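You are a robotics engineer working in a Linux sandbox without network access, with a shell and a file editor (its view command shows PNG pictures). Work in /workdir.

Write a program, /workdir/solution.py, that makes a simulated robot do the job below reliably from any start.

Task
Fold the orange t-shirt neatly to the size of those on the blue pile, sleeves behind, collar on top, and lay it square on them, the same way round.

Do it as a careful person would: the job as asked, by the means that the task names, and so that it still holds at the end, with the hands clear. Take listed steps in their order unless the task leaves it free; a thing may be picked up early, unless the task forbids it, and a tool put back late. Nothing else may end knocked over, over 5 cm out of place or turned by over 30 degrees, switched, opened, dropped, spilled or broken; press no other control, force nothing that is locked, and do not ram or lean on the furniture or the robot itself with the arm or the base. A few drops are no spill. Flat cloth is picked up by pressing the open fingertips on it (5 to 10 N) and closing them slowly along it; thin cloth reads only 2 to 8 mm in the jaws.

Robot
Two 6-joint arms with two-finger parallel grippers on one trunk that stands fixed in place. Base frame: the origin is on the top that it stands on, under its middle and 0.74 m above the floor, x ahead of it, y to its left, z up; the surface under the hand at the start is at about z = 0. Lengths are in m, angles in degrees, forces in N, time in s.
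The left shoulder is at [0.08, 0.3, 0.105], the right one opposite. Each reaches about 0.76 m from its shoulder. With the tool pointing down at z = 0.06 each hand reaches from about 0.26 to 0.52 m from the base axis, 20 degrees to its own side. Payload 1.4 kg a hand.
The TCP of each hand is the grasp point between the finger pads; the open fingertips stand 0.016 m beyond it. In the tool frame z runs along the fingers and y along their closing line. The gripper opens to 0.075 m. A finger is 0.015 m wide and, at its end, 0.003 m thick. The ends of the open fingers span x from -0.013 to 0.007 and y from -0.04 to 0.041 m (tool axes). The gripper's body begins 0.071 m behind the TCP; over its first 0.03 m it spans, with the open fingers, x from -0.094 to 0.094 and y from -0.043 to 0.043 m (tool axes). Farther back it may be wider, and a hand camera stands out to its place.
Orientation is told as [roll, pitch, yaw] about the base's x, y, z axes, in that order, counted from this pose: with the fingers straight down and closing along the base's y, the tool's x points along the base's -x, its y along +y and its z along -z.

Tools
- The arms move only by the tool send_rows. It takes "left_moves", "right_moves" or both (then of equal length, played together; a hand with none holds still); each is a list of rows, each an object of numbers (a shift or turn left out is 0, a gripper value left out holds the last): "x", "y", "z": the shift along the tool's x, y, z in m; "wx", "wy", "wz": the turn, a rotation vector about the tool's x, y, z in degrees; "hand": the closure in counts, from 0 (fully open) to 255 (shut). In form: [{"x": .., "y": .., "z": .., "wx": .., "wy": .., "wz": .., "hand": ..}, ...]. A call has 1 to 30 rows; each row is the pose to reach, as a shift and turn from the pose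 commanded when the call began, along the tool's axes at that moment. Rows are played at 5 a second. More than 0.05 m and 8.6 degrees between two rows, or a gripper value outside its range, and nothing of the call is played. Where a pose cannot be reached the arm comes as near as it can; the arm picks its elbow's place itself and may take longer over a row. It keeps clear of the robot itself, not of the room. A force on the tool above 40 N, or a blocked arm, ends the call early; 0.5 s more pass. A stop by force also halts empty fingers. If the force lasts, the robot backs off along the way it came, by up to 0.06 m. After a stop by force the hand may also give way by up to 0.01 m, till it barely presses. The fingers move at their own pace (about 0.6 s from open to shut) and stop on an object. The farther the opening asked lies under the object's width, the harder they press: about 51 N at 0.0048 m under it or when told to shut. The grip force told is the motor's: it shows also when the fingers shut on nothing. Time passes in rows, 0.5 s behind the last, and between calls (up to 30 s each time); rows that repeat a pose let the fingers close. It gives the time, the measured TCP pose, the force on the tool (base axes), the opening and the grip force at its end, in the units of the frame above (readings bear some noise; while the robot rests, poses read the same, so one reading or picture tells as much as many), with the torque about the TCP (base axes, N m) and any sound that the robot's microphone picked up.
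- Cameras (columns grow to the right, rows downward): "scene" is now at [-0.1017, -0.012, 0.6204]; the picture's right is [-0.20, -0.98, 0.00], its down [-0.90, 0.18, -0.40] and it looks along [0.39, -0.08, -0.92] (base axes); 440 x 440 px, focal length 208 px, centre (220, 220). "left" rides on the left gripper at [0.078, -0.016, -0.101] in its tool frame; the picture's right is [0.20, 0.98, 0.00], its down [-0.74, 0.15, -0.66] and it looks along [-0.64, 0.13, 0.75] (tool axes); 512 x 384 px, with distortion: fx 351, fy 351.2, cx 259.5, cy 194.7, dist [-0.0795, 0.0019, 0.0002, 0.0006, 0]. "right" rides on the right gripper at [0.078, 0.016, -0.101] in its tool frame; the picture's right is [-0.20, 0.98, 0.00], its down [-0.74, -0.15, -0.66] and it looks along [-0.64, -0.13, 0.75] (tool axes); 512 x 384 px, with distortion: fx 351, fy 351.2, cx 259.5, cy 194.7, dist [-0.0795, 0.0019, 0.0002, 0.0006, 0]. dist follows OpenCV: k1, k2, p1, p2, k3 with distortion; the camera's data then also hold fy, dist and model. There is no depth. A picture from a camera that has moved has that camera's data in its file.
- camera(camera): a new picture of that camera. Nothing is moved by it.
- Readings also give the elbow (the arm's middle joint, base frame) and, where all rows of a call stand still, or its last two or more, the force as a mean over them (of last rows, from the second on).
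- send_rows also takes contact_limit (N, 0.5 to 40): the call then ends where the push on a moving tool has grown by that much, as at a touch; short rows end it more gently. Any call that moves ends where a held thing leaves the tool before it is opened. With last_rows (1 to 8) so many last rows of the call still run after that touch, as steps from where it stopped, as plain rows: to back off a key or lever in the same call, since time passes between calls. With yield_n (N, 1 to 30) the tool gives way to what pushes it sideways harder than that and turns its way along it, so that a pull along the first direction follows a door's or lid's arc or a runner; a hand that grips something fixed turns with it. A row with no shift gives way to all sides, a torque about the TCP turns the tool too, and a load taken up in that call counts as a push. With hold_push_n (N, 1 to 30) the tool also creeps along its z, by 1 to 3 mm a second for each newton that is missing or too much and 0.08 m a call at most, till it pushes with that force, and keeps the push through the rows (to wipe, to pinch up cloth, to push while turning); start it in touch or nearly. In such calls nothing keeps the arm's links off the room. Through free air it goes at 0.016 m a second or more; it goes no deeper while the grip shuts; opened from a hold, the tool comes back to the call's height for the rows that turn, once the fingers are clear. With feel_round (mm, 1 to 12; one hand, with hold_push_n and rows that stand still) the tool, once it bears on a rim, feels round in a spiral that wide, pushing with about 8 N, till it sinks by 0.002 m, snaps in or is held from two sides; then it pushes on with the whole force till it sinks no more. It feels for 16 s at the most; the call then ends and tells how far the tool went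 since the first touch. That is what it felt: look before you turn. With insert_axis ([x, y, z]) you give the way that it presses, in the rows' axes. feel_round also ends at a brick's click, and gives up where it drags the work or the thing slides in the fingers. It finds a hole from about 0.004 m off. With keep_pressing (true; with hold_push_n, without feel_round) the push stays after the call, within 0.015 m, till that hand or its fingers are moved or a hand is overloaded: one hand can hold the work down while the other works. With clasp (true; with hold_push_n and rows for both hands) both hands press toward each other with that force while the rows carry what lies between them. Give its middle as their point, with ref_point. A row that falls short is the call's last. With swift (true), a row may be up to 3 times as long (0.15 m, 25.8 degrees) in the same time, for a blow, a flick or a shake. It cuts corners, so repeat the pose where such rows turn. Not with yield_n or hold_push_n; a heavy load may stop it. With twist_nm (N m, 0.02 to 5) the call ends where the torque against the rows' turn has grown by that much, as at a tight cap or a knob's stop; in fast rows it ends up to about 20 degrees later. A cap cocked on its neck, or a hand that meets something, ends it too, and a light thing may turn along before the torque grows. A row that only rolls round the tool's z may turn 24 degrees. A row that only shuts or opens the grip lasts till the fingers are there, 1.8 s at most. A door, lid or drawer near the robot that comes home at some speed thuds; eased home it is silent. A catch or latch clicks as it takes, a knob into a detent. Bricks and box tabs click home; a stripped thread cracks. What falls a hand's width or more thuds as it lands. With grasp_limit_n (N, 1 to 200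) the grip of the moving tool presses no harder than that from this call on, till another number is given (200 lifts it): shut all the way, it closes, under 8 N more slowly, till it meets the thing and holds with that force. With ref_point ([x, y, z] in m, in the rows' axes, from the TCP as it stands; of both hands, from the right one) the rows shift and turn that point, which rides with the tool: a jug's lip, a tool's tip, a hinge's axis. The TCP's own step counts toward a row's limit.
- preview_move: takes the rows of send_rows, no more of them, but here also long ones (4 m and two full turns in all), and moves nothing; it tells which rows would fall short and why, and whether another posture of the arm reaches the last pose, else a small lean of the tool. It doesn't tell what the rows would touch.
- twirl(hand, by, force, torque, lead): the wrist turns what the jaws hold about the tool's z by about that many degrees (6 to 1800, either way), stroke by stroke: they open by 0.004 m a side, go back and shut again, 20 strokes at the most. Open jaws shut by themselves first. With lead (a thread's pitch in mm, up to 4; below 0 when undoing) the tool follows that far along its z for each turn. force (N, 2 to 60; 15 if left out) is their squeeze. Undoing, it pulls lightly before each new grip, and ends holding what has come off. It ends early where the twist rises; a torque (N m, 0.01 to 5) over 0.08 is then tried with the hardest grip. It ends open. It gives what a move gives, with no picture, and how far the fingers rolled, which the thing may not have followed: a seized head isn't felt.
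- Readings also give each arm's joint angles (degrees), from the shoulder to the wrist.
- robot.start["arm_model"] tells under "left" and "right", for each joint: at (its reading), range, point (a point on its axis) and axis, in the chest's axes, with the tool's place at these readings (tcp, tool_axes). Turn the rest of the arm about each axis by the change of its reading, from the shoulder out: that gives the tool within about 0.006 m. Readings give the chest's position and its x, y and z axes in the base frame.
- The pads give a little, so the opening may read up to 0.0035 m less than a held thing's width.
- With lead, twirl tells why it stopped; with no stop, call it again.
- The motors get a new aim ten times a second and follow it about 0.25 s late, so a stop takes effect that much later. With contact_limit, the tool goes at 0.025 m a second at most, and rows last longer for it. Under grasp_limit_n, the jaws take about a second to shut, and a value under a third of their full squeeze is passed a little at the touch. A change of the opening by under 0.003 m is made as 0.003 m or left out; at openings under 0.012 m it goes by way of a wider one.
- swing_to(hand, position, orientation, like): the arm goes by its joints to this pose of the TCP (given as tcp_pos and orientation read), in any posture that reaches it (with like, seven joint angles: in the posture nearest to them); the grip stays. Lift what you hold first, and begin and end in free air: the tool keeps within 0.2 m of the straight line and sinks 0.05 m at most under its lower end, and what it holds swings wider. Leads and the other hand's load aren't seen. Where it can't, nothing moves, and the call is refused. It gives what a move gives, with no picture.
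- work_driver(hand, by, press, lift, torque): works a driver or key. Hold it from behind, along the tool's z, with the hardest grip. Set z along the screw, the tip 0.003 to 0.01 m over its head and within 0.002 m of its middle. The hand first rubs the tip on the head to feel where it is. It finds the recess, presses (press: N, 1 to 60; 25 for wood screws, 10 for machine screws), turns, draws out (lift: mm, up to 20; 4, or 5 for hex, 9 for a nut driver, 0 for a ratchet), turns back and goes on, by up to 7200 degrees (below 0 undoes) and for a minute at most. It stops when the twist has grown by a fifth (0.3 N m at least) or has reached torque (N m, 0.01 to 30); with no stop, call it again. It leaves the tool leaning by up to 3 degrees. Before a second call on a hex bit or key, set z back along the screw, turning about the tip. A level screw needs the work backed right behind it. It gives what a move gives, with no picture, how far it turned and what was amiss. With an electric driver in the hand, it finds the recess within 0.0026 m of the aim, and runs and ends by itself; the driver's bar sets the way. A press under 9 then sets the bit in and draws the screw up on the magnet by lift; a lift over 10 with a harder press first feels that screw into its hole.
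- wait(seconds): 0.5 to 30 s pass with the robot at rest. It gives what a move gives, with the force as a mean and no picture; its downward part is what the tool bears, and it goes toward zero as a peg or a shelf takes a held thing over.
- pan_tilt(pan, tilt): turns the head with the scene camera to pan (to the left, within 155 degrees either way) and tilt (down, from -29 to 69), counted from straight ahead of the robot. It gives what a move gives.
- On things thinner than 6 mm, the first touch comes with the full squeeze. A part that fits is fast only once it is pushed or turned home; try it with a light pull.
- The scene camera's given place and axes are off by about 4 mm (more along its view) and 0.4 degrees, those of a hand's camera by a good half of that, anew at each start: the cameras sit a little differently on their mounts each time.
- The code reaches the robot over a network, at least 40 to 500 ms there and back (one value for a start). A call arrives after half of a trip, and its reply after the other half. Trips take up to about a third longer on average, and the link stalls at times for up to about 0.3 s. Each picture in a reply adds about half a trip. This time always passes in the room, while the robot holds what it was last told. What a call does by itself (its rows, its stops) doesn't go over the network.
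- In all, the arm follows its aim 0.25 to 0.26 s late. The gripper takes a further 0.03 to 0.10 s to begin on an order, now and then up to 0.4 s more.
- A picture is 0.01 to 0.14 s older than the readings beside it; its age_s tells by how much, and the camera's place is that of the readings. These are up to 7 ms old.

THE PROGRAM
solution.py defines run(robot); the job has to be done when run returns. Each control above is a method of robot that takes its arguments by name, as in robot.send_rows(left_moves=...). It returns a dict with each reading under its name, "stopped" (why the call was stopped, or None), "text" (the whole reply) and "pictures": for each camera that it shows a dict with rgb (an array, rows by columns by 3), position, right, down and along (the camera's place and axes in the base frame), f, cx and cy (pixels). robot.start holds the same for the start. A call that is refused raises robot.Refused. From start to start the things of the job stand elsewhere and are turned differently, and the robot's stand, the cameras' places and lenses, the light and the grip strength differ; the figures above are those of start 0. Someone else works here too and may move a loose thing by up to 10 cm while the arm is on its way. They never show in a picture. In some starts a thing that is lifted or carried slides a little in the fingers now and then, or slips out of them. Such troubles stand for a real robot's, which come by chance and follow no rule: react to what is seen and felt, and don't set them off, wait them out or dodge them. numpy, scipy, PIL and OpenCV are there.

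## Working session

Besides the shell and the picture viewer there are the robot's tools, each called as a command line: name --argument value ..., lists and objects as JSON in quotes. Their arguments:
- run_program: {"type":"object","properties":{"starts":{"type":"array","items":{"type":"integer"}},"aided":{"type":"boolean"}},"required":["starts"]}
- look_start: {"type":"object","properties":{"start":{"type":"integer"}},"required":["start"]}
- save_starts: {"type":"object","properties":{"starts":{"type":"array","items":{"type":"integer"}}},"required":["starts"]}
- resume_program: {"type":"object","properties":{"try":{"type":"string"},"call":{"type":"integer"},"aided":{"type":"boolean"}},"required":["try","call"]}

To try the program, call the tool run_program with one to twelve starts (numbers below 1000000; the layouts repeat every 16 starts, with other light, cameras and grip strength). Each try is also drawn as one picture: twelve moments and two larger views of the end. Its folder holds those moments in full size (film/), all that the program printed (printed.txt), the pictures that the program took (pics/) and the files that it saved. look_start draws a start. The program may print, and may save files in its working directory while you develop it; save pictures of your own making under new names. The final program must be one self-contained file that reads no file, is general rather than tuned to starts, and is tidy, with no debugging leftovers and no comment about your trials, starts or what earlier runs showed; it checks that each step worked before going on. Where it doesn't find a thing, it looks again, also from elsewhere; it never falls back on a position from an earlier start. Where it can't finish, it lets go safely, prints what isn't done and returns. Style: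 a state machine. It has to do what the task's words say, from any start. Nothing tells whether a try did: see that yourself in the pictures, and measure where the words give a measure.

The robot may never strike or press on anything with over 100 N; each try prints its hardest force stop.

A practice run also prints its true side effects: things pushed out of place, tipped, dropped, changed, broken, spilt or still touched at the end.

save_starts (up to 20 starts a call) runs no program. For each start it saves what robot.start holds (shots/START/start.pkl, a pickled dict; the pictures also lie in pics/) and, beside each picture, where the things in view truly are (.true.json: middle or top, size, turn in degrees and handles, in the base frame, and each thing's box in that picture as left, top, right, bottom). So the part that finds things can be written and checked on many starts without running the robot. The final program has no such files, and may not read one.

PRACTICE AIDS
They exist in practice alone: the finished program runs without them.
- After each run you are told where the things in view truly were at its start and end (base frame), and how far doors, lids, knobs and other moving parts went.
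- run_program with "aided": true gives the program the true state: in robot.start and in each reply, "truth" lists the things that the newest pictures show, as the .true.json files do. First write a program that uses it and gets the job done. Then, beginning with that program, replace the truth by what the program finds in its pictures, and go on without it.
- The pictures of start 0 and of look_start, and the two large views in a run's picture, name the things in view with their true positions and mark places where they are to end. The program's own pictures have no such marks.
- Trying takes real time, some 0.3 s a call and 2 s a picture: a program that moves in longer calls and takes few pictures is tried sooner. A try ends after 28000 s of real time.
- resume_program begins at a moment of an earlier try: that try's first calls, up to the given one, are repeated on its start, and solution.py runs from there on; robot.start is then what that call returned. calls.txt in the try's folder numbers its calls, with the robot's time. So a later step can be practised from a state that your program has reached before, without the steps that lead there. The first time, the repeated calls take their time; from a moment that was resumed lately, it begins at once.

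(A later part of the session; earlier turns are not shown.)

```bash
cd /workdir && cat src/d_moves.py
```

```text
# ---------------------------------------------------------------- handling cloth

PRESS_Z = -0.004                            # aimed at this far under the top, the fingertips press with 5 to 10 N
PRESS_LAG = (0.003, 0.022)                  # and stay above their aim by this much, and this share of their reach
HEAP_TOP = 0.025
ROLL_LIMIT = np.radians(105)
HANG_CLEAR, SWING_OUT = 0.055, 0.02         # hanging cloth clears the table by this; it is swung out beyond its place


def azimuth(side, xy):
    return heading(np.asarray(xy)[..., :2] - ARM_BASE[side])


def wrist_pose(side, tip, pitch, roll=0.0):
    return tip, wrist_frame(side, tip, np.array([pitch, 0.0, roll]))


PARKED = {side: wrist_pose(side, np.array([0.4, 0.31 * SIGN[side], 0.34]), np.radians(-22)) for side in SIDES}


def park(hands, sides=SIDES):
    """Takes the hands up and out of the scene camera's way."""
    sides = [side for side in sides if side in hands.adrift or np.linalg.norm(hands.tip(side) - PARKED[side][0]) > 0.002]
    up = {side: [(at(hands.tip(side)[:2], max(hands.tip(side)[2], 0.15)), None, FULL_OPENING)] for side in sides}
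    if hands.adrift & set(sides):
        hands.follow(up)
        for side in sorted(sides, key=lambda side: -SIGN[side] * hands.tip(side)[1]):
            hands.swing(side, *PARKED[side])
    elif sides:
        hands.follow({side: up[side] + [(*PARKED[side], None)] for side in sides}, step=0.12, swift=True)


class Grip:
    """A pinch at a spot. At a border one finger stays on the spot and the other sweeps in from outside."""

    def __init__(self, spot, inward, opening=0.048, slack=90, border=True, floor=0.0):
        self.spot, self.inward, self.opening, self.slack, self.border = spot, unit(inward), opening, slack, border
        self.frame, self.floor = None, floor

    def tip(self, frame, opening, z):
        closing = frame[..., 1]
        return at(self.spot, self.floor + z) - closing * (closing[..., :2] @ self.inward)[..., None] * self.border * opening / 2

    def pose(self, opening, z):
        return self.tip(self.frame, opening, z), self.frame, opening

    def choices(self, table, side, goal, turn):
        """The frames that can make it, with their costs; afterwards the hand goes to goal and turns by turn."""
        twist, flip, tilt = (np.radians(values.ravel()) for values in np.meshgrid(
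            np.linspace(-self.slack, self.slack, 2 * int(np.ceil(self.slack / 15)) + 1), (-90, 90), np.arange(-50, 51, 5)))
        lean = turned(-at(left_of(self.inward), 0), np.radians(4) * self.border)
        frames = lean @ tool_frame(heading(self.inward) + twist + flip, tilt)
        tips = self.tip(frames, self.opening, 0.0)
        usable = table.usable(side, tips, frames) & table.usable(side, tips + [0, 0, 0.04], frames)
        roll = solve_arm(side, tips, frames)[0][:, 5]
        last_roll = roll - turn + azimuth(side, goal) - azimuth(side, self.spot)
        costs = 2 * tilt ** 2 + 0.3 * np.abs(tilt) + 0.6 * np.abs(twist) + 0.02 * roll ** 4
        costs += 0.5 * np.maximum(0, np.abs(last_roll) - ROLL_LIMIT)
        best = [k for k in costs.argsort() if usable[k]][:120]
        if not best:
            raise Trouble(f"the {side} hand cannot pinch at {self.spot.round(3)}")
        return frames[best], costs[best]


def choose_frames(hands, grips, goals, turn=0.0):
    """Gives each grip the frame that suits it, the two arms clear of each other."""
    options = {side: grips[side].choices(hands.table, side, goals[side], turn) if side in grips
               else (hands.aim[side][1][None], np.zeros(1)) for side in SIDES}
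    balls = {side: arm_balls(side, grips[side].tip(frames, grips[side].opening, 0.02) if side in grips
                             else hands.tip(side)[None], frames) for side, (frames, _) in options.items()}
    room = room_between(balls["left"][:, None], balls["right"])
    costs = options["left"][1][:, None] + options["right"][1] + 60 * np.maximum(0, 0.03 - room)
    best = np.unravel_index(costs.argmin(), costs.shape)
    if room[best] < 2 * ARM_ROOM:
        raise Trouble("the hands would be in each other's way")
    for side, k in zip(SIDES, best):
        if side in grips:
            grips[side].frame = options[side][0][k]


def pinch(hands, grips, patch):
    """Each hand looks at its spot, presses its open fingertips on it and closes them; an empty one tries again."""
    hands.follow({side: [grip.pose(grip.opening, z) for z in (0.12, 0.07)] for side, grip in grips.items()},
                 step=0.12, swift=True)
    waiting = dict(grips)
    for attempt in range(3):
        hands.follow({side: [grip.pose(grip.opening, 0.032)] for side, grip in waiting.items()})
        for side, grip in waiting.items():
            if attempt > 0:
                grip.spot = grip.spot + 0.009 * grip.inward * grip.border
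            elif patch is not None:
                grip.spot = sighted(hands, side, grip.spot, patch, grip.floor + CLOTH_TOP)
        press = dict.fromkeys(waiting, PRESS_Z - 0.002 * attempt)
        hands.follow({side: [grip.pose(grip.opening, z) for z in (0.03, 0.015, 0.005, press[side], press[side])]
                      for side, grip in waiting.items()})
        hands.robot.note("touch", {s: (hands.lag(s).round(4).tolist(), hands.reading[s + "_ft_force"][2]) for s in waiting})  # DBG
        for side, grip in waiting.items():
            wanted = np.polyval(PRESS_LAG[::-1], np.linalg.norm(grip.spot - ARM_BASE[side])) * (1 + 0.2 * attempt)
            press[side] -= np.clip(wanted + hands.lag(side)[2], -0.012, 0.008 if patch is not None else 0.0)
        steps = int(max(grip.opening for grip in waiting.values()) / 0.0095) + 1
        hands.follow({side: [grip.pose(opening, press[side]) for opening in np.linspace(grip.opening, 0, steps + 1)[1:]]
                      + [grip.pose(0, z) for z in (press[side] + 0.0015, press[side] + 0.003, max(press[side], 0) + 0.006, 0.022)]
                      for side, grip in waiting.items()})
        hands.robot.note("held", {s: hands.width(s) for s in waiting})  # DBG
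        waiting = {side: grip for side, grip in grips.items() if not hands.holds(side)}
        if not waiting:
            return
    raise Trouble("the fingers keep closing on nothing")


def sighted(hands, side, spot, patch, height):
    """Where this hand has to be sent to come to the spot, as its own camera sees it."""
    picture = hands.picture(side)
    hidden = finger_pixels(picture, *hands.measured(side), hands.width(side))
    shift, fit = seen_shift(picture, hidden, is_orange, patch, height, spot)
    hands.robot.note("shift", side, shift, "fit %.2f" % fit, "lag", hands.lag(side).round(4), "tilt %.0f" % np.degrees(np.arccos(-hands.aim[side][1][2, 2])))  # DBG
    if fit < 0.3:
        raise Trouble("the shirt is no longer where it was seen")
    return spot + shift + 0.5 * hands.lag(side)[:2]


def let_go(hands, sides, gap=0.028):
    paths = {}
    for side in sides:
        tip, fingers = hands.tip(side), hands.aim[side][1][:, 2]
        paths[side] = [(tip - back * fingers + [0, 0, up], None, opening) for back, up, opening in (
            (0, 0.002, gap), (0.008, 0.003, gap), (0.03, 0.005, gap), (0.04, 0.035, 0.06))]
    hands.follow(paths)


def fold_over(hands, inward, reach):
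    """Carries each pinched edge in an arc over a line that lies reach inward of it, and lets go."""
    paths = {}
    for side, radius in reach.items():
        spot, frame, radius = hands.tip(side)[:2], hands.aim[side][1], radius - 0.004
        lean = np.radians(30) if radius < 0.08 else 0.0
        paths[side] = [(at(spot + radius * (1 - np.cos(angle)) * inward, 0.012 + 0.8 * radius * np.sin(angle)),
                        turned(at(left_of(inward), 0), lean * angle / np.pi) @ frame, None)
                       for angle in np.radians(np.arange(30, 181, 30))]
    hands.follow(paths, step=0.03)
    let_go(hands, reach)


def sight_goals(hands, grips, goals, way, patch):
    """The empty hands try the places that they are to come to later, arriving along way; returns the corrected places."""
    hands.follow({side: [(at(goals[side] - back * way, z), grip.frame, 0.02) for back, z in ((0.06, 0.13), (0.03, 0.085))]
                  for side, grip in grips.items()}, step=0.12, swift=True)
    hands.follow({side: [(at(goals[side], 0.04), grip.frame, None)] for side, grip in grips.items()})
    seen = {side: sighted(hands, side, goals[side], patch, CLOTH_TOP) for side in grips}
    hands.follow({side: [(at(goals[side], 0.1), grip.frame, None)] for side, grip in grips.items()}, step=0.12, swift=True)
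    return seen


def fold_back(hands, goals, way):
    """Draws the strip forward as far as is needed, carries its shoulders back along way to the goals, and lets go."""
    taut = {side: 0.004 * unit(goals[side] - goals[other(side)]) for side in SIDES}
    arc = ((0.3, 0.13), (0.2, 0.175), (0.1, 0.15), (0.03, 0.085), (0, 0.034))
    hands.follow({side: [(at(hands.tip(side)[:2], 0.05), None, None)]
                  + [(at(goal + taut[side] - back * way, z), None, None) for back, z in arc]
                  for side, goal in goals.items()}, step=0.035)
    hands.picture("left")  # DBG
    slipped = not all(hands.holds(side) for side in SIDES)
    comb = ((0, 0, 0), (0.008, 0, 0.028), (0.008, 0, 0.028), (0.02, 0.004, 0.028), (0.035, 0.016, 0.028), (0.04, 0.05, 0.028))
    hands.follow({side: [(hands.tip(side) + at(ahead * way, up), None, opening) for ahead, up, opening in comb] for side in SIDES})
    if slipped:
        raise Trouble("a shoulder slipped out of the fingers")


class Held:
    """Cloth in the hands. A station gives their middle, its height, the slant of their line from y, and the pitch."""

    def __init__(self, hands, sides):
        self.hands, self.sides = hands, sides
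        tips = np.array([hands.tip(side)[:2] for side in sides])
        self.middle, self.span = tips.mean(0), np.linalg.norm(tips[0] - tips[-1])
        self.slant = heading(-left_of(tips[0] - tips[-1])) if len(sides) == 2 else 0.0
        self.rolls = {side: wrist_angles(side, *hands.aim[side])[2] - azimuth(side, hands.tip(side)) + self.slant
                      for side in sides}

    def paths(self, stations):
        paths = {side: [] for side in self.sides}
        for middle, z, slant, pitch in stations:
            for side in self.sides:
                tip = at(middle + SIGN[side] * self.span / 2 * left_of(direction(slant)), z)
                roll = np.clip(self.rolls[side] + azimuth(side, tip) - slant, -ROLL_LIMIT, ROLL_LIMIT)
                paths[side].append((*wrist_pose(side, tip, np.radians(pitch), roll), None))
        return paths

    def go(self, stations, step=0.045, swift=False):
        self.hands.follow(self.paths(stations), step, swift)

    def whole(self):
        return all(self.hands.holds(side) for side in self.sides)

    def measured_span(self):
        return np.linalg.norm(self.hands.measured("left")[0] - self.hands.measured("right")[0])

    def pull_taut(self, station, step):
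        """Widens the span till the arms lag behind it."""
        while len(self.sides) == 2 and self.whole() and self.span < 0.55:
            self.hands.robot.note("span %.3f lag %.4f" % (self.span, self.span - self.measured_span()))  # DBG
            if self.span - self.measured_span() > 0.011:
                self.span = self.measured_span() + 0.001
                return
            self.span += step
            self.go([station])

    def hang(self, lay, depth, step):
        """Lifts the cloth free of the table and pulls it taut."""
        middle = np.array([0.4, np.clip(lay.middle[1], -0.08, 0.08)])
        station = (middle, depth + HANG_CLEAR, 0.5 * lay.slant, -25)
        self.go([(self.middle, 0.12, self.slant, -80),
                 ((self.middle + middle) / 2, 0.75 * depth, (self.slant + station[2]) / 2, -45), station], 0.07, swift=True)
        self.pull_taut(station, step)

    def lay_down(self, lay, depth):
        """Shakes the cloth out, swings its lower end outward, draws it flat toward the robot and lets go."""
        top, start = depth + HANG_CLEAR, max(depth - 0.145, 0.2)
        for short in (0, 0.02, 0.04, 0.07, 0.1):
            far = depth + SWING_OUT - short
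            strokes = [(start, top - drop, -25) for drop in (0, 0.09, 0, 0.09, 0, 0, 0)]
            strokes += [(out, top, -25) for out in np.linspace(start, far, 4)[1:]]
            strokes += [(min(z + 0.003, far - 0.75 * (top - z)), z, np.interp(z, (0.08, top), (-80, -25)))
                        for z in np.linspace(top, 0.09, round(top / 0.06))[1:]]
            strokes += [(0.055, 0.055, -83), (0.027, 0.03, -87), (0.01, 0.017, -91), (0.0, 0.006, -95)]
            try:
                rows = self.hands.plan(self.paths([(lay.middle + out * direction(lay.slant), z, lay.slant, pitch)
                                                   for out, z, pitch in strokes]), 0.1, swift=True)
            except Trouble as trouble:
                self.hands.robot.note("lay shortened", short, trouble)  # DBG
                self.span -= short / 4
                continue
            self.hands.robot.note("lay", lay.middle.round(3), np.degrees(lay.slant).round(), "depth %.3f" % depth, len(strokes), len(rows[self.sides[0]]))  # DBG
            self.hands.play(rows, swift=True)
            return let_go(self.hands, self.sides)
        raise Trouble("the cloth cannot be laid where there is room for it")
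```

```bash
cd /workdir && cat src/b_see.py src/c_things.py
```

```text
# ---------------------------------------------------------------- seeing

CELL = 0.002                                # the top view's grid
MAP_X, MAP_Y = 0.8, 0.6                     # its far and left borders
MAP_SHAPE = (420, 600)
FINGER_HULL = np.array([[x, y, z] for z, xs, ys in ((0.0, (-0.004, 0.004), (-0.001, 0.004)),
                                                    (-0.075, (-0.02, 0.02), (-0.001, 0.026)))
                        for x in xs for y in ys])


def to_cell(xy):
    """Column and row of the top view."""
    xy = np.asarray(xy, float)
    return np.stack([MAP_Y - xy[..., 1], MAP_X - xy[..., 0]], -1) / CELL


def from_cell(cell):
    cell = np.asarray(cell, float)
    return np.stack([MAP_X - cell[..., 1] * CELL, MAP_Y - cell[..., 0] * CELL], -1)


MAP_XY = from_cell(np.stack(np.meshgrid(np.arange(MAP_SHAPE[1]), np.arange(MAP_SHAPE[0])), -1))


def project(picture, points):
    ray = points - picture["position"]
    depth = np.maximum(ray @ picture["along"], 1e-3)
    x, y = ray @ picture["right"] / depth, ray @ picture["down"] / depth
    if "dist" in picture:
        r2 = np.minimum(x * x + y * y, 2.0)
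        bulge = 1 + picture["dist"][0] * r2 + picture["dist"][1] * r2 * r2
        x, y = x * bulge, y * bulge
    return np.stack([picture["cx"] + picture["f"] * x, picture["cy"] + picture.get("fy", picture["f"]) * y], -1)


def top_view(picture, height):
    """The picture as a map of the level plane at that height."""
    pixels = project(picture, np.dstack([MAP_XY, np.full(MAP_SHAPE, height)])) - 0.5
    return cv2.remap(np.ascontiguousarray(picture["rgb"]), pixels.astype(np.float32), None, cv2.INTER_CUBIC)


def disc(radius):
    return cv2.getStructuringElement(cv2.MORPH_ELLIPSE, (2 * radius + 1, 2 * radius + 1))


def largest_patch(mask):
    count, labels, stats, _ = cv2.connectedComponentsWithStats(mask.astype(np.uint8))
    if count < 2:
        return np.zeros(mask.shape, bool)
    return labels == 1 + stats[1:, cv2.CC_STAT_AREA].argmax()


def is_orange(view):
    r, g, b = np.moveaxis(view.astype(np.float32), -1, 0)
    return (r - b > 0.42 * r) & (r - g > 0.27 * r) & (r > 35)


def is_blue(view):
    r, g, b = np.moveaxis(view.astype(np.float32), -1, 0)
    return (b - r > 0.4 * b) & (b > 50)


def orange_patch(view):
    closed = cv2.morphologyEx(is_orange(view).astype(np.uint8), cv2.MORPH_CLOSE, disc(2))
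    return ndimage.binary_fill_holes(largest_patch(closed))


def blue_patch(view):
    opened = cv2.morphologyEx(is_blue(view).astype(np.uint8), cv2.MORPH_OPEN, disc(2))
    return ndimage.binary_fill_holes(largest_patch(opened))


def finger_pixels(picture, tip, frame, opening):
    """Where the hand's own fingers cover its picture."""
    covered = np.zeros(picture["rgb"].shape[:2], np.uint8)
    for sign in (-1, 1):
        corners = FINGER_HULL * [1, sign, 1] + [0, sign * opening / 2, 0]
        outline = cv2.convexHull(project(picture, tip + corners @ frame.T).astype(np.int32))
        cv2.fillConvexPoly(covered, outline, 1)
    return cv2.dilate(covered, disc(5)) > 0


def seen_shift(picture, hidden, coloured, patch, height, spot):
    """How far from its place in the patch a hand's camera sees the outline round this spot, and how well it fits."""
    signs = np.where(coloured(picture["rgb"]), 1.0, -1.0) * ~hidden
    seen = top_view({**picture, "rgb": signs.astype(np.float32)}, height)
    seen *= np.exp(-((MAP_XY - spot) ** 2).sum(-1) / (2 * 0.04 ** 2))
    search, reach = 16, 45
    centre = tuple(np.round(to_cell(spot)).astype(float))
    window = cv2.getRectSubPix(seen, (2 * reach + 1,) * 2, centre)
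    outline = cv2.getRectSubPix(np.where(patch, 1, -1).astype(np.float32), (2 * (reach + search) + 1,) * 2, centre)
    cells = np.stack(np.meshgrid(*[np.arange(-search, search + 1)] * 2), -1)
    score = cv2.matchTemplate(outline, window, cv2.TM_CCORR) - 0.35 * (cells ** 2).sum(-1)
    return CELL * cells.reshape(-1, 2)[score.argmax()][::-1], score.max() / (np.abs(window).sum() + 1e-6)


def sample(grid, xy):
    cell = np.round(to_cell(xy)).astype(int)
    return grid[cell[..., 1].clip(0, MAP_SHAPE[0] - 1), cell[..., 0].clip(0, MAP_SHAPE[1] - 1)]


def signed_distance(mask):
    """Distance to the mask's border in m, positive inside."""
    inside = cv2.distanceTransform(mask.astype(np.uint8), cv2.DIST_L2, 5)
    outside = cv2.distanceTransform((~mask).astype(np.uint8), cv2.DIST_L2, 5)
    return (inside - outside + np.where(mask, -0.5, 0.5)) * CELL


# ---------------------------------------------------------------- the things on the table

# Half the outline of a t-shirt lying flat: u to the wearer's left, v from the neck's tips toward the hem.
HALF_SHIRT = np.array([[0.0, 0.012], [0.035, 0.009], [0.055, 0.0], [0.075, 0.015], [0.135, 0.041], [0.19, 0.07],
                       [0.25, 0.108], [0.196, 0.18], [0.16, 0.168], [0.16, 0.425]])
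SHIRT_OUTLINE = np.vstack([HALF_SHIRT, HALF_SHIRT[:0:-1] * [-1, 1]])
SHIRT_LENGTH, SHIRT_MIDDLE = 0.425, np.array([0.0, 0.2])
CLOTH_TOP = 0.006


def points_along(polygon, gap):
    ring = np.vstack([polygon, polygon[:1]])
    way = np.r_[0, np.cumsum(np.linalg.norm(np.diff(ring, axis=0), axis=1))]
    return resampled(ring, way, np.arange(0, way[-1], gap))


def filled(polygon):
    return cv2.fillPoly(np.zeros(MAP_SHAPE, np.uint8), [np.round(8 * to_cell(polygon)).astype(np.int32)], 1, shift=3) > 0


def outline_of(patch):
    contours = cv2.findContours(patch.astype(np.uint8), cv2.RETR_EXTERNAL, cv2.CHAIN_APPROX_NONE)[0]
    return from_cell(max(contours, key=len)[:, 0])


SHIRT_RIM = points_along(SHIRT_OUTLINE, 0.008)


def measure_table(table, picture):
    """Finds how far the robot's own top goes, and whether there is open floor beside it."""
    view = cv2.blur(top_view(picture, 0.0), (3, 3))
    bare = ~cv2.dilate((is_orange(view) | is_blue(view)).astype(np.uint8), disc(5)).astype(bool)
    x, y = MAP_XY[:, 0, 0], MAP_XY[0, :, 1]
    middle = np.abs(y) < 0.25
    colour = np.log(view + 1.0)
    colour -= np.median(colour[bare & middle & ((x > 0.12) & (x < 0.4))[:, None]], axis=0)
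    bright = colour[..., 1] > -0.6
    alike = bright & (np.abs(colour[..., 0] - colour[..., 2]) < 0.075)
    ahead = (alike | ~bare)[:, middle].mean(1) > 0.3
    table.far = x[~ahead & (x > 0.3)].min(initial=0.7)
    rows = (x > 0.15) & (x < table.far)
    aside = (alike | ~bare)[rows].mean(0) > 0.4
    for side, sign in SIGN.items():
        table.edge[side] = np.abs(y[~aside & (sign * y > 0.25)]).min(initial=0.5)
        floor = bright[rows][:, np.abs(sign * y - table.edge[side] - 0.05) < 0.03].mean() < 0.3
        table.room[side] = table.edge[side] + (0.09 if floor else -0.01)


def enclosing_oblong(points, toward):
    """The tightest rectangle round most of the points, its axis the nearest to toward."""
    axes = direction(heading(np.asarray(toward)) + np.radians(np.arange(-45, 45, 0.5)))
    spans = [np.percentile(points @ way.T, [1.5, 98.5], axis=0) for way in (axes, left_of(axes))]
    best = ndimage.gaussian_filter1d(np.ptp(spans[0], axis=0) * np.ptp(spans[1], axis=0), 3, mode="wrap").argmin()
    (along, across), axis = (span[:, best] for span in spans), axes[best]
    return Oblong(along.mean() * axis + across.mean() * left_of(axis), axis, np.ptp(along) / 0.97, np.ptp(across) / 0.97)


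def find_pile(picture, top):
    """The blue pile, its axis pointing to the collar; None where it isn't seen."""
    view = top_view(picture, top)
    footprint = blue_patch(view) & blue_patch(top_view(picture, top / 3))
    if footprint.sum() * CELL ** 2 < 0.02:
        return None
    pile = enclosing_oblong(MAP_XY[footprint][::3], [1, 0])
    if pile.width > pile.length:
        pile = Oblong(pile.centre, left_of(pile.axis), pile.width, pile.length)
    shade = np.log(view[..., 2] + 1.0)
    seams = np.maximum(cv2.GaussianBlur(shade, (0, 0), 3) - cv2.GaussianBlur(shade, (0, 0), 1), 0) ** 2
    along, across = np.moveaxis((MAP_XY - pile.centre) @ np.c_[pile.axis, left_of(pile.axis)], -1, 0)
    inner = (signed_distance(footprint) > 0.016) & (np.abs(across) < 0.055)
    marks = [seams[inner & (np.abs(sign * along - 0.27 * pile.length) < 0.025)].mean() for sign in (1, -1)]
    axis = pile.axis * np.sign(marks[0] - marks[1])
    pile = Oblong(pile.centre + 0.004 * axis, axis, pile.length + 0.028, pile.width + 0.017)    # with neck and rounding
    pile.marks = marks
    return pile


def corners_of(patch):
    """The patch's protruding corners: where each is, the way into the cloth, and how sharp it is (0 to 1)."""
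    outline, weights = outline_of(patch), disc(18) / disc(18).sum()
    cover = cv2.filter2D(patch.astype(np.float32), -1, weights)
    centres = cv2.filter2D(MAP_XY * patch[..., None], -1, weights)
    share = ndimage.gaussian_filter1d(sample(cover, outline), 2, mode="wrap")
    tips = (share == ndimage.minimum_filter1d(share, 41, mode="wrap")) & (share < 0.47)
    return [(tip, unit(sample(centres, tip) / sample(cover, tip) - tip), np.clip((0.47 - part) / 0.2, 0, 1))
            for tip, part in zip(outline[tips], share[tips])]


def print_shows(view, patch):
    """Whether the pale print on the shirt's chest is to be seen."""
    red, blue = view[..., 0] + 1.0, view[..., 2]
    whole = cv2.morphologyEx(patch.astype(np.uint8), cv2.MORPH_CLOSE, disc(6)) > 0
    pale = (1 - blue / red < 0.6 * np.median((1 - blue / red)[patch])) & (red > 0.9 * np.median(red[patch]))
    return (pale & (signed_distance(whole) > 0.005)).sum() * CELL ** 2 > 0.0002


class Shirt:
    """The flat shirt's outline laid over the cloth in a top view, so that as much of their borders agree as can."""

    def __init__(self, view, expected=None, face_up=None):
        self.patch = orange_patch(view)
        self.depth = signed_distance(self.patch)
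        fits = [self._refined(*guess) for guess in self._guesses(expected)]
        self.score, self.neck, self.down = max(fits, key=lambda fit: fit[0])
        self.face_up = print_shows(view, self.patch) if face_up is None else face_up
        self.across = left_of(self.down) * (1 if self.face_up else -1)

    def point(self, uv):
        return self.neck + np.asarray(uv) @ [self.across, self.down]

    def own(self, xy):
        return (xy - self.neck) @ np.c_[self.across, self.down]

    def shows(self, uv, radius):
        """The share of the outline round this point that is seen as the cloth's border."""
        near = SHIRT_RIM[np.linalg.norm(SHIRT_RIM - uv, axis=1) < radius]
        return (np.abs(sample(self.depth, self.point(near))) < 0.011).mean()

    def _guesses(self, expected):
        coarse, half = 3 * CELL, 52
        cloth = cv2.resize(self.patch.astype(np.float32), None, fx=1 / 3, fy=1 / 3, interpolation=cv2.INTER_AREA)
        cloth = np.pad(cloth, half)
        offsets = -coarse * np.stack(np.meshgrid(*[np.arange(-half, half + 1)] * 2, indexing="ij"), -1)
        found = []
        angles = np.radians(np.arange(0, 360, 4)) if expected is None else heading(expected) + np.radians(np.arange(-15, 16, 3))
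        for down in direction(angles):
            weights = shirt_weights(offsets @ np.c_[left_of(down), down] + SHIRT_MIDDLE)
            _, score, _, cell = cv2.minMaxLoc(cv2.matchTemplate(cloth, weights.astype(np.float32), cv2.TM_CCORR))
            found.append((score, from_cell(3 * np.array(cell) + 1) - SHIRT_MIDDLE[1] * down, heading(down)))
        scores = np.array([guess[0] for guess in found])
        peaks = np.flatnonzero(scores == ndimage.maximum_filter1d(scores, 7, mode="wrap"))
        return [found[k][1:] for k in peaks[np.argsort(-scores[peaks])[:3]]]

    def _refined(self, neck, angle):
        cloth = MAP_XY[::2, ::2][self.patch[::2, ::2]]

        def misfit(change):
            down = direction(angle + 5 * change[2])
            return -shirt_weights((cloth - neck - change[:2]) @ np.c_[left_of(down), down]).sum() * (2 * CELL) ** 2

        best = optimize.minimize(misfit, np.zeros(3), method="Nelder-Mead", options={
            "initial_simplex": 0.005 * np.vstack([np.zeros(3), np.eye(3)]), "xatol": 3e-4, "fatol": 1e-3})
        return -best.fun, neck + best.x[:2], direction(angle + 5 * best.x[2])


def weights_by_depth(depth, blur=0.009):
    """Cloth counts just inside the outline and against outside it: summed up, the metres of border that agree."""
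    return depth / blur ** 2 * np.exp(-0.5 * (depth / blur) ** 2) - 40 * np.clip(-depth / 0.02 - 0.5, 0, 1)


SHIRT_WEIGHTS = weights_by_depth(signed_distance(filled(SHIRT_OUTLINE + [0.4, -0.2])))


def shirt_weights(uv):
    cells = to_cell(uv + [0.4, -0.2])
    return ndimage.map_coordinates(SHIRT_WEIGHTS, [cells[..., 1], cells[..., 0]], order=1, mode="nearest")
```

```bash
cd /workdir && cat src/e_plan.py src/f_job.py
```

```text
# ---------------------------------------------------------------- where to take the shirt and where to lay it

BARRED = 20.0
SHOULDER_HOLD, HEM_HOLD, SLEEVE_HOLD = np.array([[0.12, 0.06], [0.14, 0.405], [0.223, 0.112]])
HANDLES = np.array([SHOULDER_HOLD, SHOULDER_HOLD * [-1, 1], HEM_HOLD * [-1, 1], HEM_HOLD, SLEEVE_HOLD, SLEEVE_HOLD * [-1, 1]])
TOP_HOLDS, HEM_HOLDS, SIDE_HOLDS = [(0, 1), (1, 0), (4, 5), (5, 4)], [(2, 3), (3, 2)], [(0, 3), (3, 0), (1, 2), (2, 1)]
HOLDS = TOP_HOLDS + HEM_HOLDS + SIDE_HOLDS                              # the left hand's handle, then the right one's
FOLD_HOLD = np.array([[0.112, 0.052], [0.112, 0.406]])                  # on the first fold's line: shoulder, hem
SLEEVE_END, HEM_CORNER = np.array([0.245, 0.113]), np.array([0.16, 0.413])
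STRIP_SHOULDER = np.array([0.072, 0.053])
SHIRT_SPOTS = np.vstack([SHIRT_RIM[::4], SHIRT_MIDDLE + 0.55 * (SHIRT_RIM[::8] - SHIRT_MIDDLE)])
ROBOT_FEET = [Oblong((0.06, y), (0, 1), 0.21, 0.1) for y in (0.3, -0.3)] + [Oblong((0.01, 0), (0, 1), 0.1, 0.1)]


class Lay:
    """Where the hands end when they lay cloth down; it then lies beyond them, toward slant. May hold arrays."""

    def __init__(self, middle, slant):
        self.middle, self.slant = middle, slant

    def __getitem__(self, index):
        return Lay(self.middle[index], self.slant[index])

    def place(self, spots):
        """From (to the left along the hands' line, out from it) to the table."""
        out = direction(self.slant)[..., None, :]
        return self.middle[..., None, :] + spots[:, :1] * left_of(out) + spots[:, 1:] * out

    def ends(self, span):
        return dict(zip(SIDES, self.place(np.array([[span / 2, 0], [-span / 2, 0]]))))


def as_held(hold, uv):
    """Points of the shirt in a lay's terms when it is held at these two points; and whether it then lies face up."""
    middle, line = hold.mean(0), unit(hold[0] - hold[1])
    sense = np.sign(left_of(line) @ (SHIRT_MIDDLE - middle))
    return (uv - middle) @ np.c_[line, sense * left_of(line)], sense > 0


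def hanging_depth(hold):
    return as_held(hold, SHIRT_OUTLINE)[0][:, 1].max()


def loose_depth(span):
    """How far down cloth may hang that is held at two unknown points this far apart."""
    return np.clip(0.59 - 0.55 * span, 0.32, 0.43)


class Planner:
    """Knows what each place on the table costs, and the cheapest way from any hold on the shirt to its first fold."""

    def __init__(self, table):
        self.table = table
        x, y = np.moveaxis(MAP_XY, -1, 0)
        self.inside = np.minimum.reduce([table.far - x, table.edge["left"] - y, table.edge["right"] + y])
        self.clear = np.minimum.reduce([thing.distance(MAP_XY) for thing in ROBOT_FEET + [table.pile]])
        self.reach = {side: self._reach(side) for side in SIDES}
        awkward = BARRED * ((self.inside < 0.02) | (self.clear < 0.03)) + 10 * np.maximum(0, 0.06 - self.clear)
        self.pinching = {side: self.reach[side] + awkward for side in SIDES}
        self.lying = 25 * np.clip(1 - self.clear / 0.025, 0, 1) + 4 * np.clip(-self.inside / 0.05 + 0.2, 0, 3)
        x, y, slant = np.meshgrid(np.arange(0.12, 0.42, 0.015), np.arange(-0.3, 0.31, 0.015),
                                  np.radians(np.arange(-70, 71, 7)))
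        self.lays = Lay(np.c_[x.ravel(), y.ravel()], slant.ravel())
        self.collar_hand = "left" if table.pile.centre[1] > 0 else "right"
        self.first_side = SIGN[self.collar_hand]
        self.fold_hold = self.by_hand(FOLD_HOLD * [self.first_side, 1])
        self.fold_lay, self.usual_lay = self._fold_lay(), self.loose_lay(0.34)[0]
        self.to_go, self.best_lay = self._routes()

    def by_hand(self, shoulder_and_hem):
        """The two in the order left hand, right hand."""
        return shoulder_and_hem[::self.first_side]

    def _reach(self, side):
        """How far the tool has to lean to get down at each place, squared."""
        stride = 10
        angles = np.radians(np.stack(np.meshgrid((0, -90, 90), np.arange(-130, -39, 9), (-25, 0, 25),
                                                 indexing="ij"), -1)[..., [1, 2, 0]].reshape(3, -1, 3))
        spots = at(MAP_XY[stride // 2::stride, stride // 2::stride], 0.0)
        near = np.linalg.norm(spots[..., :2] - ARM_BASE[side], axis=-1) < 0.7
        tips, angles = np.broadcast_arrays(spots[near][:, None, None], angles)
        frames = wrist_frame(side, tips, angles)
        lean = np.where(self.table.usable(side, tips, frames), np.arccos(-frames[..., 2, 2].clip(-1, 1)), 9).min(-1)
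        costs = np.full(near.shape, BARRED)
        costs[near] = np.minimum(BARRED, 0.8 * (lean[:, 0] ** 2 + lean[:, 1:].min(-1) ** 2))
        costs += 10 * np.maximum(0, np.linalg.norm(spots[..., :2] - ARM_BASE[side], axis=-1) - 0.5)
        return cv2.resize(costs, MAP_SHAPE[::-1])

    def pair_cost(self, left, right):
        slant = heading(-left_of(left - right))
        return (sample(self.pinching["left"], left) + sample(self.pinching["right"], right)
                + 0.2 * slant ** 2 + BARRED * (np.abs(slant) > np.radians(100)))

    def lay_costs(self, span, depth, spots):
        """For each lay: the hands' reach at both ends of their way, and the room that the cloth finds."""
        costs = sample(self.lying, self.lays.place(spots)).mean(-1) + 0.15 * self.lays.slant ** 2
        for side, sign in SIGN.items():
            end, top = np.moveaxis(self.lays.place(np.array([[sign * span / 2, 0], [sign * span / 2, depth + SWING_OUT]])), 1, 0)
            stretch = np.hypot(np.linalg.norm(top - ARM_BASE[side], axis=-1) - SHOULDER[0], depth + HANG_CLEAR - SHOULDER[1])
            costs += 0.7 * sample(self.pinching[side], end) + 30 * np.maximum(0, stretch - 0.715)
            costs += 60 * np.maximum(0, sign * top[:, 1] + 0.07 - self.table.room[side])
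            costs += 30 * np.maximum(0, 0.27 - np.linalg.norm(top - ARM_BASE[side], axis=-1))
        return costs

    def _hold_costs(self, hold):
        spots = as_held(hold, SHIRT_SPOTS)[0]
        spots[:, 1] = np.abs(spots[:, 1])
        return self.lay_costs(np.linalg.norm(hold[0] - hold[1]), hanging_depth(hold), spots)

    def _placed(self, hold, uv):
        return np.moveaxis(self.lays.place(as_held(hold, uv)[0]), 1, 0)

    def loose_lay(self, span):
        """The lay for cloth of unknown shape, with its far corners on the table and in reach, and the span for it."""
        options = []
        for used in np.linspace(span, min(span, 0.34), 5):
            spots = np.array([[along * min(used, 0.55 - 0.7 * out), out] for along in np.linspace(-0.54, 0.54, 7) for out in (0, 0.1, 0.2, 0.3)])
            far = self.lays.place(spots[3::4])
            costs = np.minimum(*(sample(self.reach[side], far) for side in SIDES)).clip(0, 2).mean(-1)
            costs += self.lay_costs(used, loose_depth(span), spots) + 12 * (span - used)
            options.append((costs.min(), self.lays[costs.argmin()], used))
        return min(options, key=lambda option: option[0])[1:]

    def _fold_lay(self):
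        """The first fold's lay leaves the other side in reach, and the shoulders in reach of both hands."""
        hold, second = self.fold_hold, np.array([SLEEVE_END, HEM_CORNER]) * [-self.first_side, 1]
        costs = self._hold_costs(hold)
        for side, spot in zip(SIDES, self._placed(hold, self.by_hand(second))):
            costs += sample(self.reach[side], spot) + 15 * np.maximum(0, 0.025 - sample(self.inside, spot))
            costs += 30 * np.maximum(0, 0.04 - sample(self.clear, spot))
        one, two = self._placed(hold, np.array([STRIP_SHOULDER, STRIP_SHOULDER * [-1, 1]]))
        costs += np.minimum(self.pair_cost(one, two), self.pair_cost(two, one))
        return self.lays[costs.argmin()]

    def _routes(self):
        """For each hold: the cost of getting from it to the first fold, and the lay that leads there."""
        own, onward, folding = [], [], []
        for hold in HOLDS:
            points = HANDLES[list(hold)]
            own.append(1 + self._hold_costs(points))
            handles = self._placed(points, HANDLES)
            onward.append([self.pair_cost(handles[left], handles[right]) + BARRED * (hold in TOP_HOLDS and (left, right) not in HEM_HOLDS)
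                           for left, right in HOLDS])
            ready = as_held(points, points)[1] and hold not in TOP_HOLDS and (self.first_side < 0) not in hold
            folding.append(2 * self.pair_cost(*self._placed(points, self.fold_hold)) + (0 if ready else np.inf))
        to_go = np.full(len(HOLDS), np.inf)
        for _ in range(4):
            totals = np.array(own) + np.minimum(folding, (np.array(onward) + to_go[:, None]).min(1))
            to_go = totals.min(1)
        return to_go, self.lays[totals.argmin(1)]


# ---------------------------------------------------------------- the job

STRIP_WIDTH = 0.185
CORNER_BITE = 0.028
HEAP_AREA = 0.042
MOST_LAYS, MOST_TROUBLES = 14, 8


class Take:
    """A way to take the shirt up: the state that does it, the grips, and where the shirt is then laid."""

    def __init__(self, state, grips, lay, hold=None, trusts=None):
        self.state, self.grips, self.lay, self.hold, self.trusts = state, grips, lay, hold, trusts

    def feasible(self, hands):
        spots = [grip.spot for grip in self.grips.values()]
        line = spots[0] - spots[-1]
        turn = self.lay.slant - heading(-left_of(line)) if line.any() else 0.0
        try:
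            choose_frames(hands, self.grips, self.lay.ends(np.linalg.norm(line)), turn)
        except Trouble:
            return False
        return True

    def repeats(self, missed):
        spots = [grip.spot for grip in self.grips.values()]
        return any(len(old) == len(spots) and np.abs(np.subtract(old, spots)).max() < 0.02 for old in missed)


class Job:
    """The state machine: each state is a method that does one step and returns the next state."""

    def __init__(self, robot):
        self.robot, self.table = robot, Table()
        self.hands = Hands(robot, self.table)
        self.planner = self.picture = self.shirt = self.take = None
        self.expected = None                # the way from collar to hem, where the last lay tells it
        self.missed = []                    # spots at which the cloth, as it lies now, could not be pinched
        self.ends = []                      # where the hands last let go, and how surely each held a corner
        self.holds_used = []
        self.lays = 0

    def look(self):
        """A top view with the hands out of the way; notices when the pile has been moved."""
        park(self.hands)
        self.picture = picture = self.hands.picture("scene")
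        if self.planner is None:
            measure_table(self.table, picture)
        pile = find_pile(picture, self.table.pile_top)
        if pile is not None and (self.planner is None or pile.length * pile.width > 0.036
                                 and np.linalg.norm(pile.centre - self.table.pile.centre) > 0.02):
            self.table.pile = pile
            self.planner = Planner(self.table)
            self.robot.note("pile", pile.centre.round(3), np.degrees(heading(pile.axis)).round(), pile.length, pile.width, self.table.far, self.table.edge, self.table.room)  # DBG
        return top_view(picture, CLOTH_TOP)

    def survey(self):
        self.robot.pan_tilt(pan=0, tilt=55)
        return self.assess

    def assess(self):
        """Chooses the best thing to do with the shirt as it lies, of those that the arms can do."""
        view = self.look()
        self.shirt = shirt = Shirt(view, self.expected)
        if shirt.score < 0.55 and self.expected is not None:
            self.shirt, self.expected = shirt, _ = Shirt(view), None
        corners = corners_of(shirt.patch)
        self.robot.note("FIT %.2f up %d exp %d" % (shirt.score, shirt.face_up, self.expected is not None), [float(round(shirt.shows(uv, 0.05), 2)) for uv in HANDLES], "hem %.2f" % shirt.shows([0, SHIRT_LENGTH], 0.15))  # DBG
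        self.lays += 1
        if self.lays > MOST_LAYS: return None
        for self.take in itertools.chain(self.takes_to_fold(), self.takes_to_turn(corners), self.takes_to_spread(view)):
            if self.take.feasible(self.hands) and not self.take.repeats(self.missed):
                save_top(self.robot, view, "%s%s_%.2f%s" % (self.take.state.__name__[:4], "" if self.take.hold is None else "%d%d" % HOLDS[self.take.hold], shirt.score, "U" if shirt.face_up else "D"), [g.spot for g in self.take.grips.values()], [shirt.point(SHIRT_OUTLINE)] if shirt.score > 0.55 else [])  # DBG
                return self.take.state
        raise Trouble("no hand can get at the shirt")

    def takes_to_fold(self):
        shirt, hold = self.shirt, self.planner.fold_hold
        if (shirt.face_up and shirt.score > 0.8 and min(shirt.shows(uv, 0.06) for uv in hold) > 0.75
                and self.planner.pair_cost(*shirt.point(hold)) < 3):
            grips = [Grip(spot, shirt.across, opening=0.04, slack=15, border=False) for spot in shirt.point(hold)]
            yield Take(self.fold_first_side, dict(zip(SIDES, grips)), self.planner.fold_lay)

    def takes_to_turn(self, corners):
        """Two of the shoulders, sleeves and hem corners, those first that lead to the first fold soonest."""
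        shirt, handles = self.shirt, {}
        for k, uv in enumerate(HANDLES if shirt.score > (0.66 if self.expected is None else 0.55) else []):
            spot = shirt.point(uv)
            tip, inward, _ = min(corners, key=lambda corner: np.linalg.norm(corner[0] + CORNER_BITE * corner[1] - spot))
            astray = np.linalg.norm(tip + CORNER_BITE * inward - spot)
            if k < 2 and shirt.shows(uv, 0.045) > 0.8:
                handles[k] = Grip(spot, shirt.down)
            elif k >= 4 and astray < 0.06 or k in (2, 3) and astray < 0.04 and shirt.shows([0, SHIRT_LENGTH], 0.15) > 0.5:
                handles[k] = Grip(tip + CORNER_BITE * inward, inward)
        costs = {k: self.planner.to_go[k] + 0.7 * self.holds_used.count(k) + self.planner.pair_cost(handles[left].spot, handles[right].spot)
                 for k, (left, right) in enumerate(HOLDS) if left in handles and right in handles}
        self.robot.note("holds", {HOLDS[k]: float(c.round(1)) for k, c in costs.items()})  # DBG
        for k in sorted(costs, key=costs.get):
            if costs[k] < BARRED:
                yield Take(self.turn_over, {side: handles[end] for side, end in zip(SIDES, HOLDS[k])}, self.planner.best_lay[k], hold=k)

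    def takes_to_spread(self, view):
        """Two points far apart that are likely corners of the shirt, or else one that a hand can get."""
        heaped = self.shirt.patch.sum() * CELL ** 2 < HEAP_AREA
        tips, inwards, sharpness = map(np.array, zip(*corners_of(orange_patch(top_view(self.picture, HEAP_TOP)) if heaped else self.shirt.patch)))
        grips = [Grip(tip + 0.035 * inward, inward, 0.065, floor=0.008) if heaped else Grip(tip + CORNER_BITE * inward, inward)
                 for tip, inward in zip(tips, inwards)]
        hung = distance_to_segment(tips, self.ends[0][0], self.ends[-1][0] + 1e-6) if self.ends else np.ones(len(tips))
        trusts, fresh = 0.3 * sharpness + 0.7 * hung / hung.max(), np.ones(len(tips), bool)
        for end, trust in self.ends:
            held = np.linalg.norm(tips - end, axis=1) < 0.06
            trusts[held], fresh[held] = trust * (0.8 + 0.2 * sharpness[held]), False
        merits = {}
        for i, j in itertools.permutations(range(len(grips)), 2):
            span = np.linalg.norm(grips[i].spot - grips[j].spot)
            if span > 0.12 and (fresh[i] or fresh[j]):
                merits[("left", i), ("right", j)] = (trusts[i] + trusts[j] + min(span, 0.45)
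                                                     - 0.5 * self.planner.pair_cost(grips[i].spot, grips[j].spot))
        for side, k in itertools.product(SIDES, range(len(grips))):
            merits[(side, k),] = trusts[k] - 2 - 0.3 * sample(self.planner.pinching[side], grips[k].spot)
        self.robot.note("corners", [(g.spot.round(2).tolist(), float(round(t, 2))) for g, t in zip(grips, trusts)], max(merits, key=merits.get))  # DBG
        for picks in sorted(merits, key=merits.get, reverse=True):
            yield Take(self.spread, {side: grips[k] for side, k in picks}, self.planner.usual_lay, trusts=[trusts[k] for _, k in picks])

    def pick_up(self):
        self.missed.append([grip.spot for grip in self.take.grips.values()])
        pinch(self.hands, self.take.grips, self.shirt.patch if self.shirt.patch.sum() * CELL ** 2 >= HEAP_AREA else None)
        self.ends, self.missed, self.expected = [], [], None
        return Held(self.hands, tuple(self.take.grips))

    def spread(self):
        """Hangs the cloth up by two of its corners and lays it out."""
        held = self.pick_up()
        held.hang(self.take.lay, 0.43, 0.04)
        wide, depth = held.span > 0.455, loose_depth(held.span)
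        lay, held.span = self.planner.loose_lay(held.span)
        held.lay_down(lay, depth)
        self.ends = [(lay.ends(held.span)[side], trust * (0.95 if wide else 0.55)) for side, trust in zip(held.sides, self.take.trusts)]
        return self.assess

    def turn_over(self):
        """Hangs the shirt up by shoulders or hem corners and lays it down flat."""
        lay, hold = self.take.lay, HANDLES[list(HOLDS[self.take.hold])]
        depth = hanging_depth(hold)
        self.holds_used.append(self.take.hold)
        held = self.pick_up()
        held.hang(lay, depth, 0.015)
        held.lay_down(lay, depth)
        self.ends = [(end, 0.6) for end in lay.ends(held.span).values()]
        self.expected = unit(np.subtract(*lay.place(as_held(hold, np.array([[0, 1], [0, 0]]))[0])))
        return self.assess

    def fold_first_side(self):
        """Hangs the shirt up by the first fold's line and lays it face down, that side on its back."""
        depth = hanging_depth(self.planner.fold_hold)
        held = self.pick_up()
        held.hang(self.take.lay, depth, 0.008)
        held.lay_down(self.take.lay, depth)
        return self.fold_second_side

    def fold_second_side(self):
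        """Takes the far sleeve and hem corner and turns that side over."""
        view, planner = self.look(), self.planner
        shirt = Shirt(view, -planner.first_side * left_of(direction(planner.fold_lay.slant)), face_up=False)
        u, v = (shirt.own(outline_of(shirt.patch)) * [planner.first_side, 1]).T
        on_edge = (u > 0.04) & (v > 0.06) & (v < 0.39)
        slope, offset = np.polyfit(v[on_edge], u[on_edge], 1)
        edge = offset + slope * np.array([0.05, 0.41])
        line = shirt.point(np.c_[planner.first_side * (edge - edge.mean() - STRIP_WIDTH / 2), [0.05, 0.41]])
        inward = planner.first_side * shirt.across
        line += 0.5 * (edge.mean() - STRIP_WIDTH / 2) * inward
        sleeve, hem = np.argmax(-u - (v > 0.22)), np.argmax(v - u)
        spots = shirt.point(np.array([[u[sleeve] + 0.028, v[sleeve]], [u[hem] + 0.02, v[hem] - 0.014]]) * [planner.first_side, 1])
        self.robot.note("FOLD1 fit %.2f" % shirt.score, "edge", edge.round(3), "dev %.3f" % np.abs(u - offset - slope * v)[on_edge].max(), "sleeve", u[sleeve], v[sleeve], "hem", u[hem], v[hem])  # DBG
        save_top(self.robot, view, "second_%.2f" % shirt.score, spots, [shirt.point(SHIRT_OUTLINE), line])  # DBG
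        if np.abs(edge - STRIP_WIDTH / 2).max() > 0.03 or u[hem] > -0.13 or v[hem] < 0.39:
            return self.assess
        grips = {side: Grip(spot, inward, opening=0.04, slack=25) for side, spot in zip(SIDES, planner.by_hand(spots))}
        reach = {side: distance_to_segment(grip.spot, *(line + [[-1], [1]] * (line[1] - line[0])))[0] for side, grip in grips.items()}
        choose_frames(self.hands, grips, {side: grip.spot + 2 * reach[side] * inward for side, grip in grips.items()})
        pinch(self.hands, grips, shirt.patch)
        fold_over(self.hands, inward, reach)
        return self.inspect_strip

    def inspect_strip(self):
        view = self.look()
        patch = orange_patch(view)
        strip = enclosing_oblong(MAP_XY[patch][::3], self.planner.first_side * left_of(direction(self.planner.fold_lay.slant)))
        self.robot.note("STRIP", strip.centre.round(3), np.degrees(heading(strip.axis)).round(), "%.3f x %.3f fill %.2f" % (strip.length, strip.width, patch.sum() * CELL ** 2 / strip.length / strip.width))  # DBG
        save_top(self.robot, view, "strip", [], [[strip.point(a * strip.length / 2, b * strip.width / 2) for a, b in ((1, 1), (1, -1), (-1, -1), (-1, 1), (1, 1))]])  # DBG
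        return None

    def recover(self):
        """Lays down what the hands hold and opens them."""
        hands = self.hands
        holding = tuple(side for side in SIDES if hands.holds(side))
        height = max((hands.tip(side)[2] for side in holding), default=0)
        try:
            if height > 0.15:
                park(hands, [side for side in SIDES if side not in holding])
                held = Held(hands, holding)
                lay, held.span = self.planner.loose_lay(held.span)
                held.lay_down(lay, np.clip(height - HANG_CLEAR, 0.3, 0.42))
        finally:
            hands.follow({side: [(hands.tip(side) + [0, 0, 0.003], None, FULL_OPENING)] * 3 for side in SIDES})
        return self.assess


def run(robot):
    robot = Spy(robot)  # DBG
    job = Job(robot)
    state, troubles = job.survey, 0
    while state is not None and troubles < MOST_TROUBLES:
        robot.note("STATE", state.__name__)  # DBG
        if robot.clock > TIME_CAP: break  # DBG
        try:
            state = state()
        except (Trouble, robot.r.Refused) as trouble:
            robot.note("TROUBLE", trouble)  # DBG
            print(f"{state.__name__}: {trouble}")
            state, troubles = job.recover, troubles + 1
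        except Exception:  # DBG
            robot.note("EXC", traceback.format_exc()); print("EXC"); break  # DBG
```

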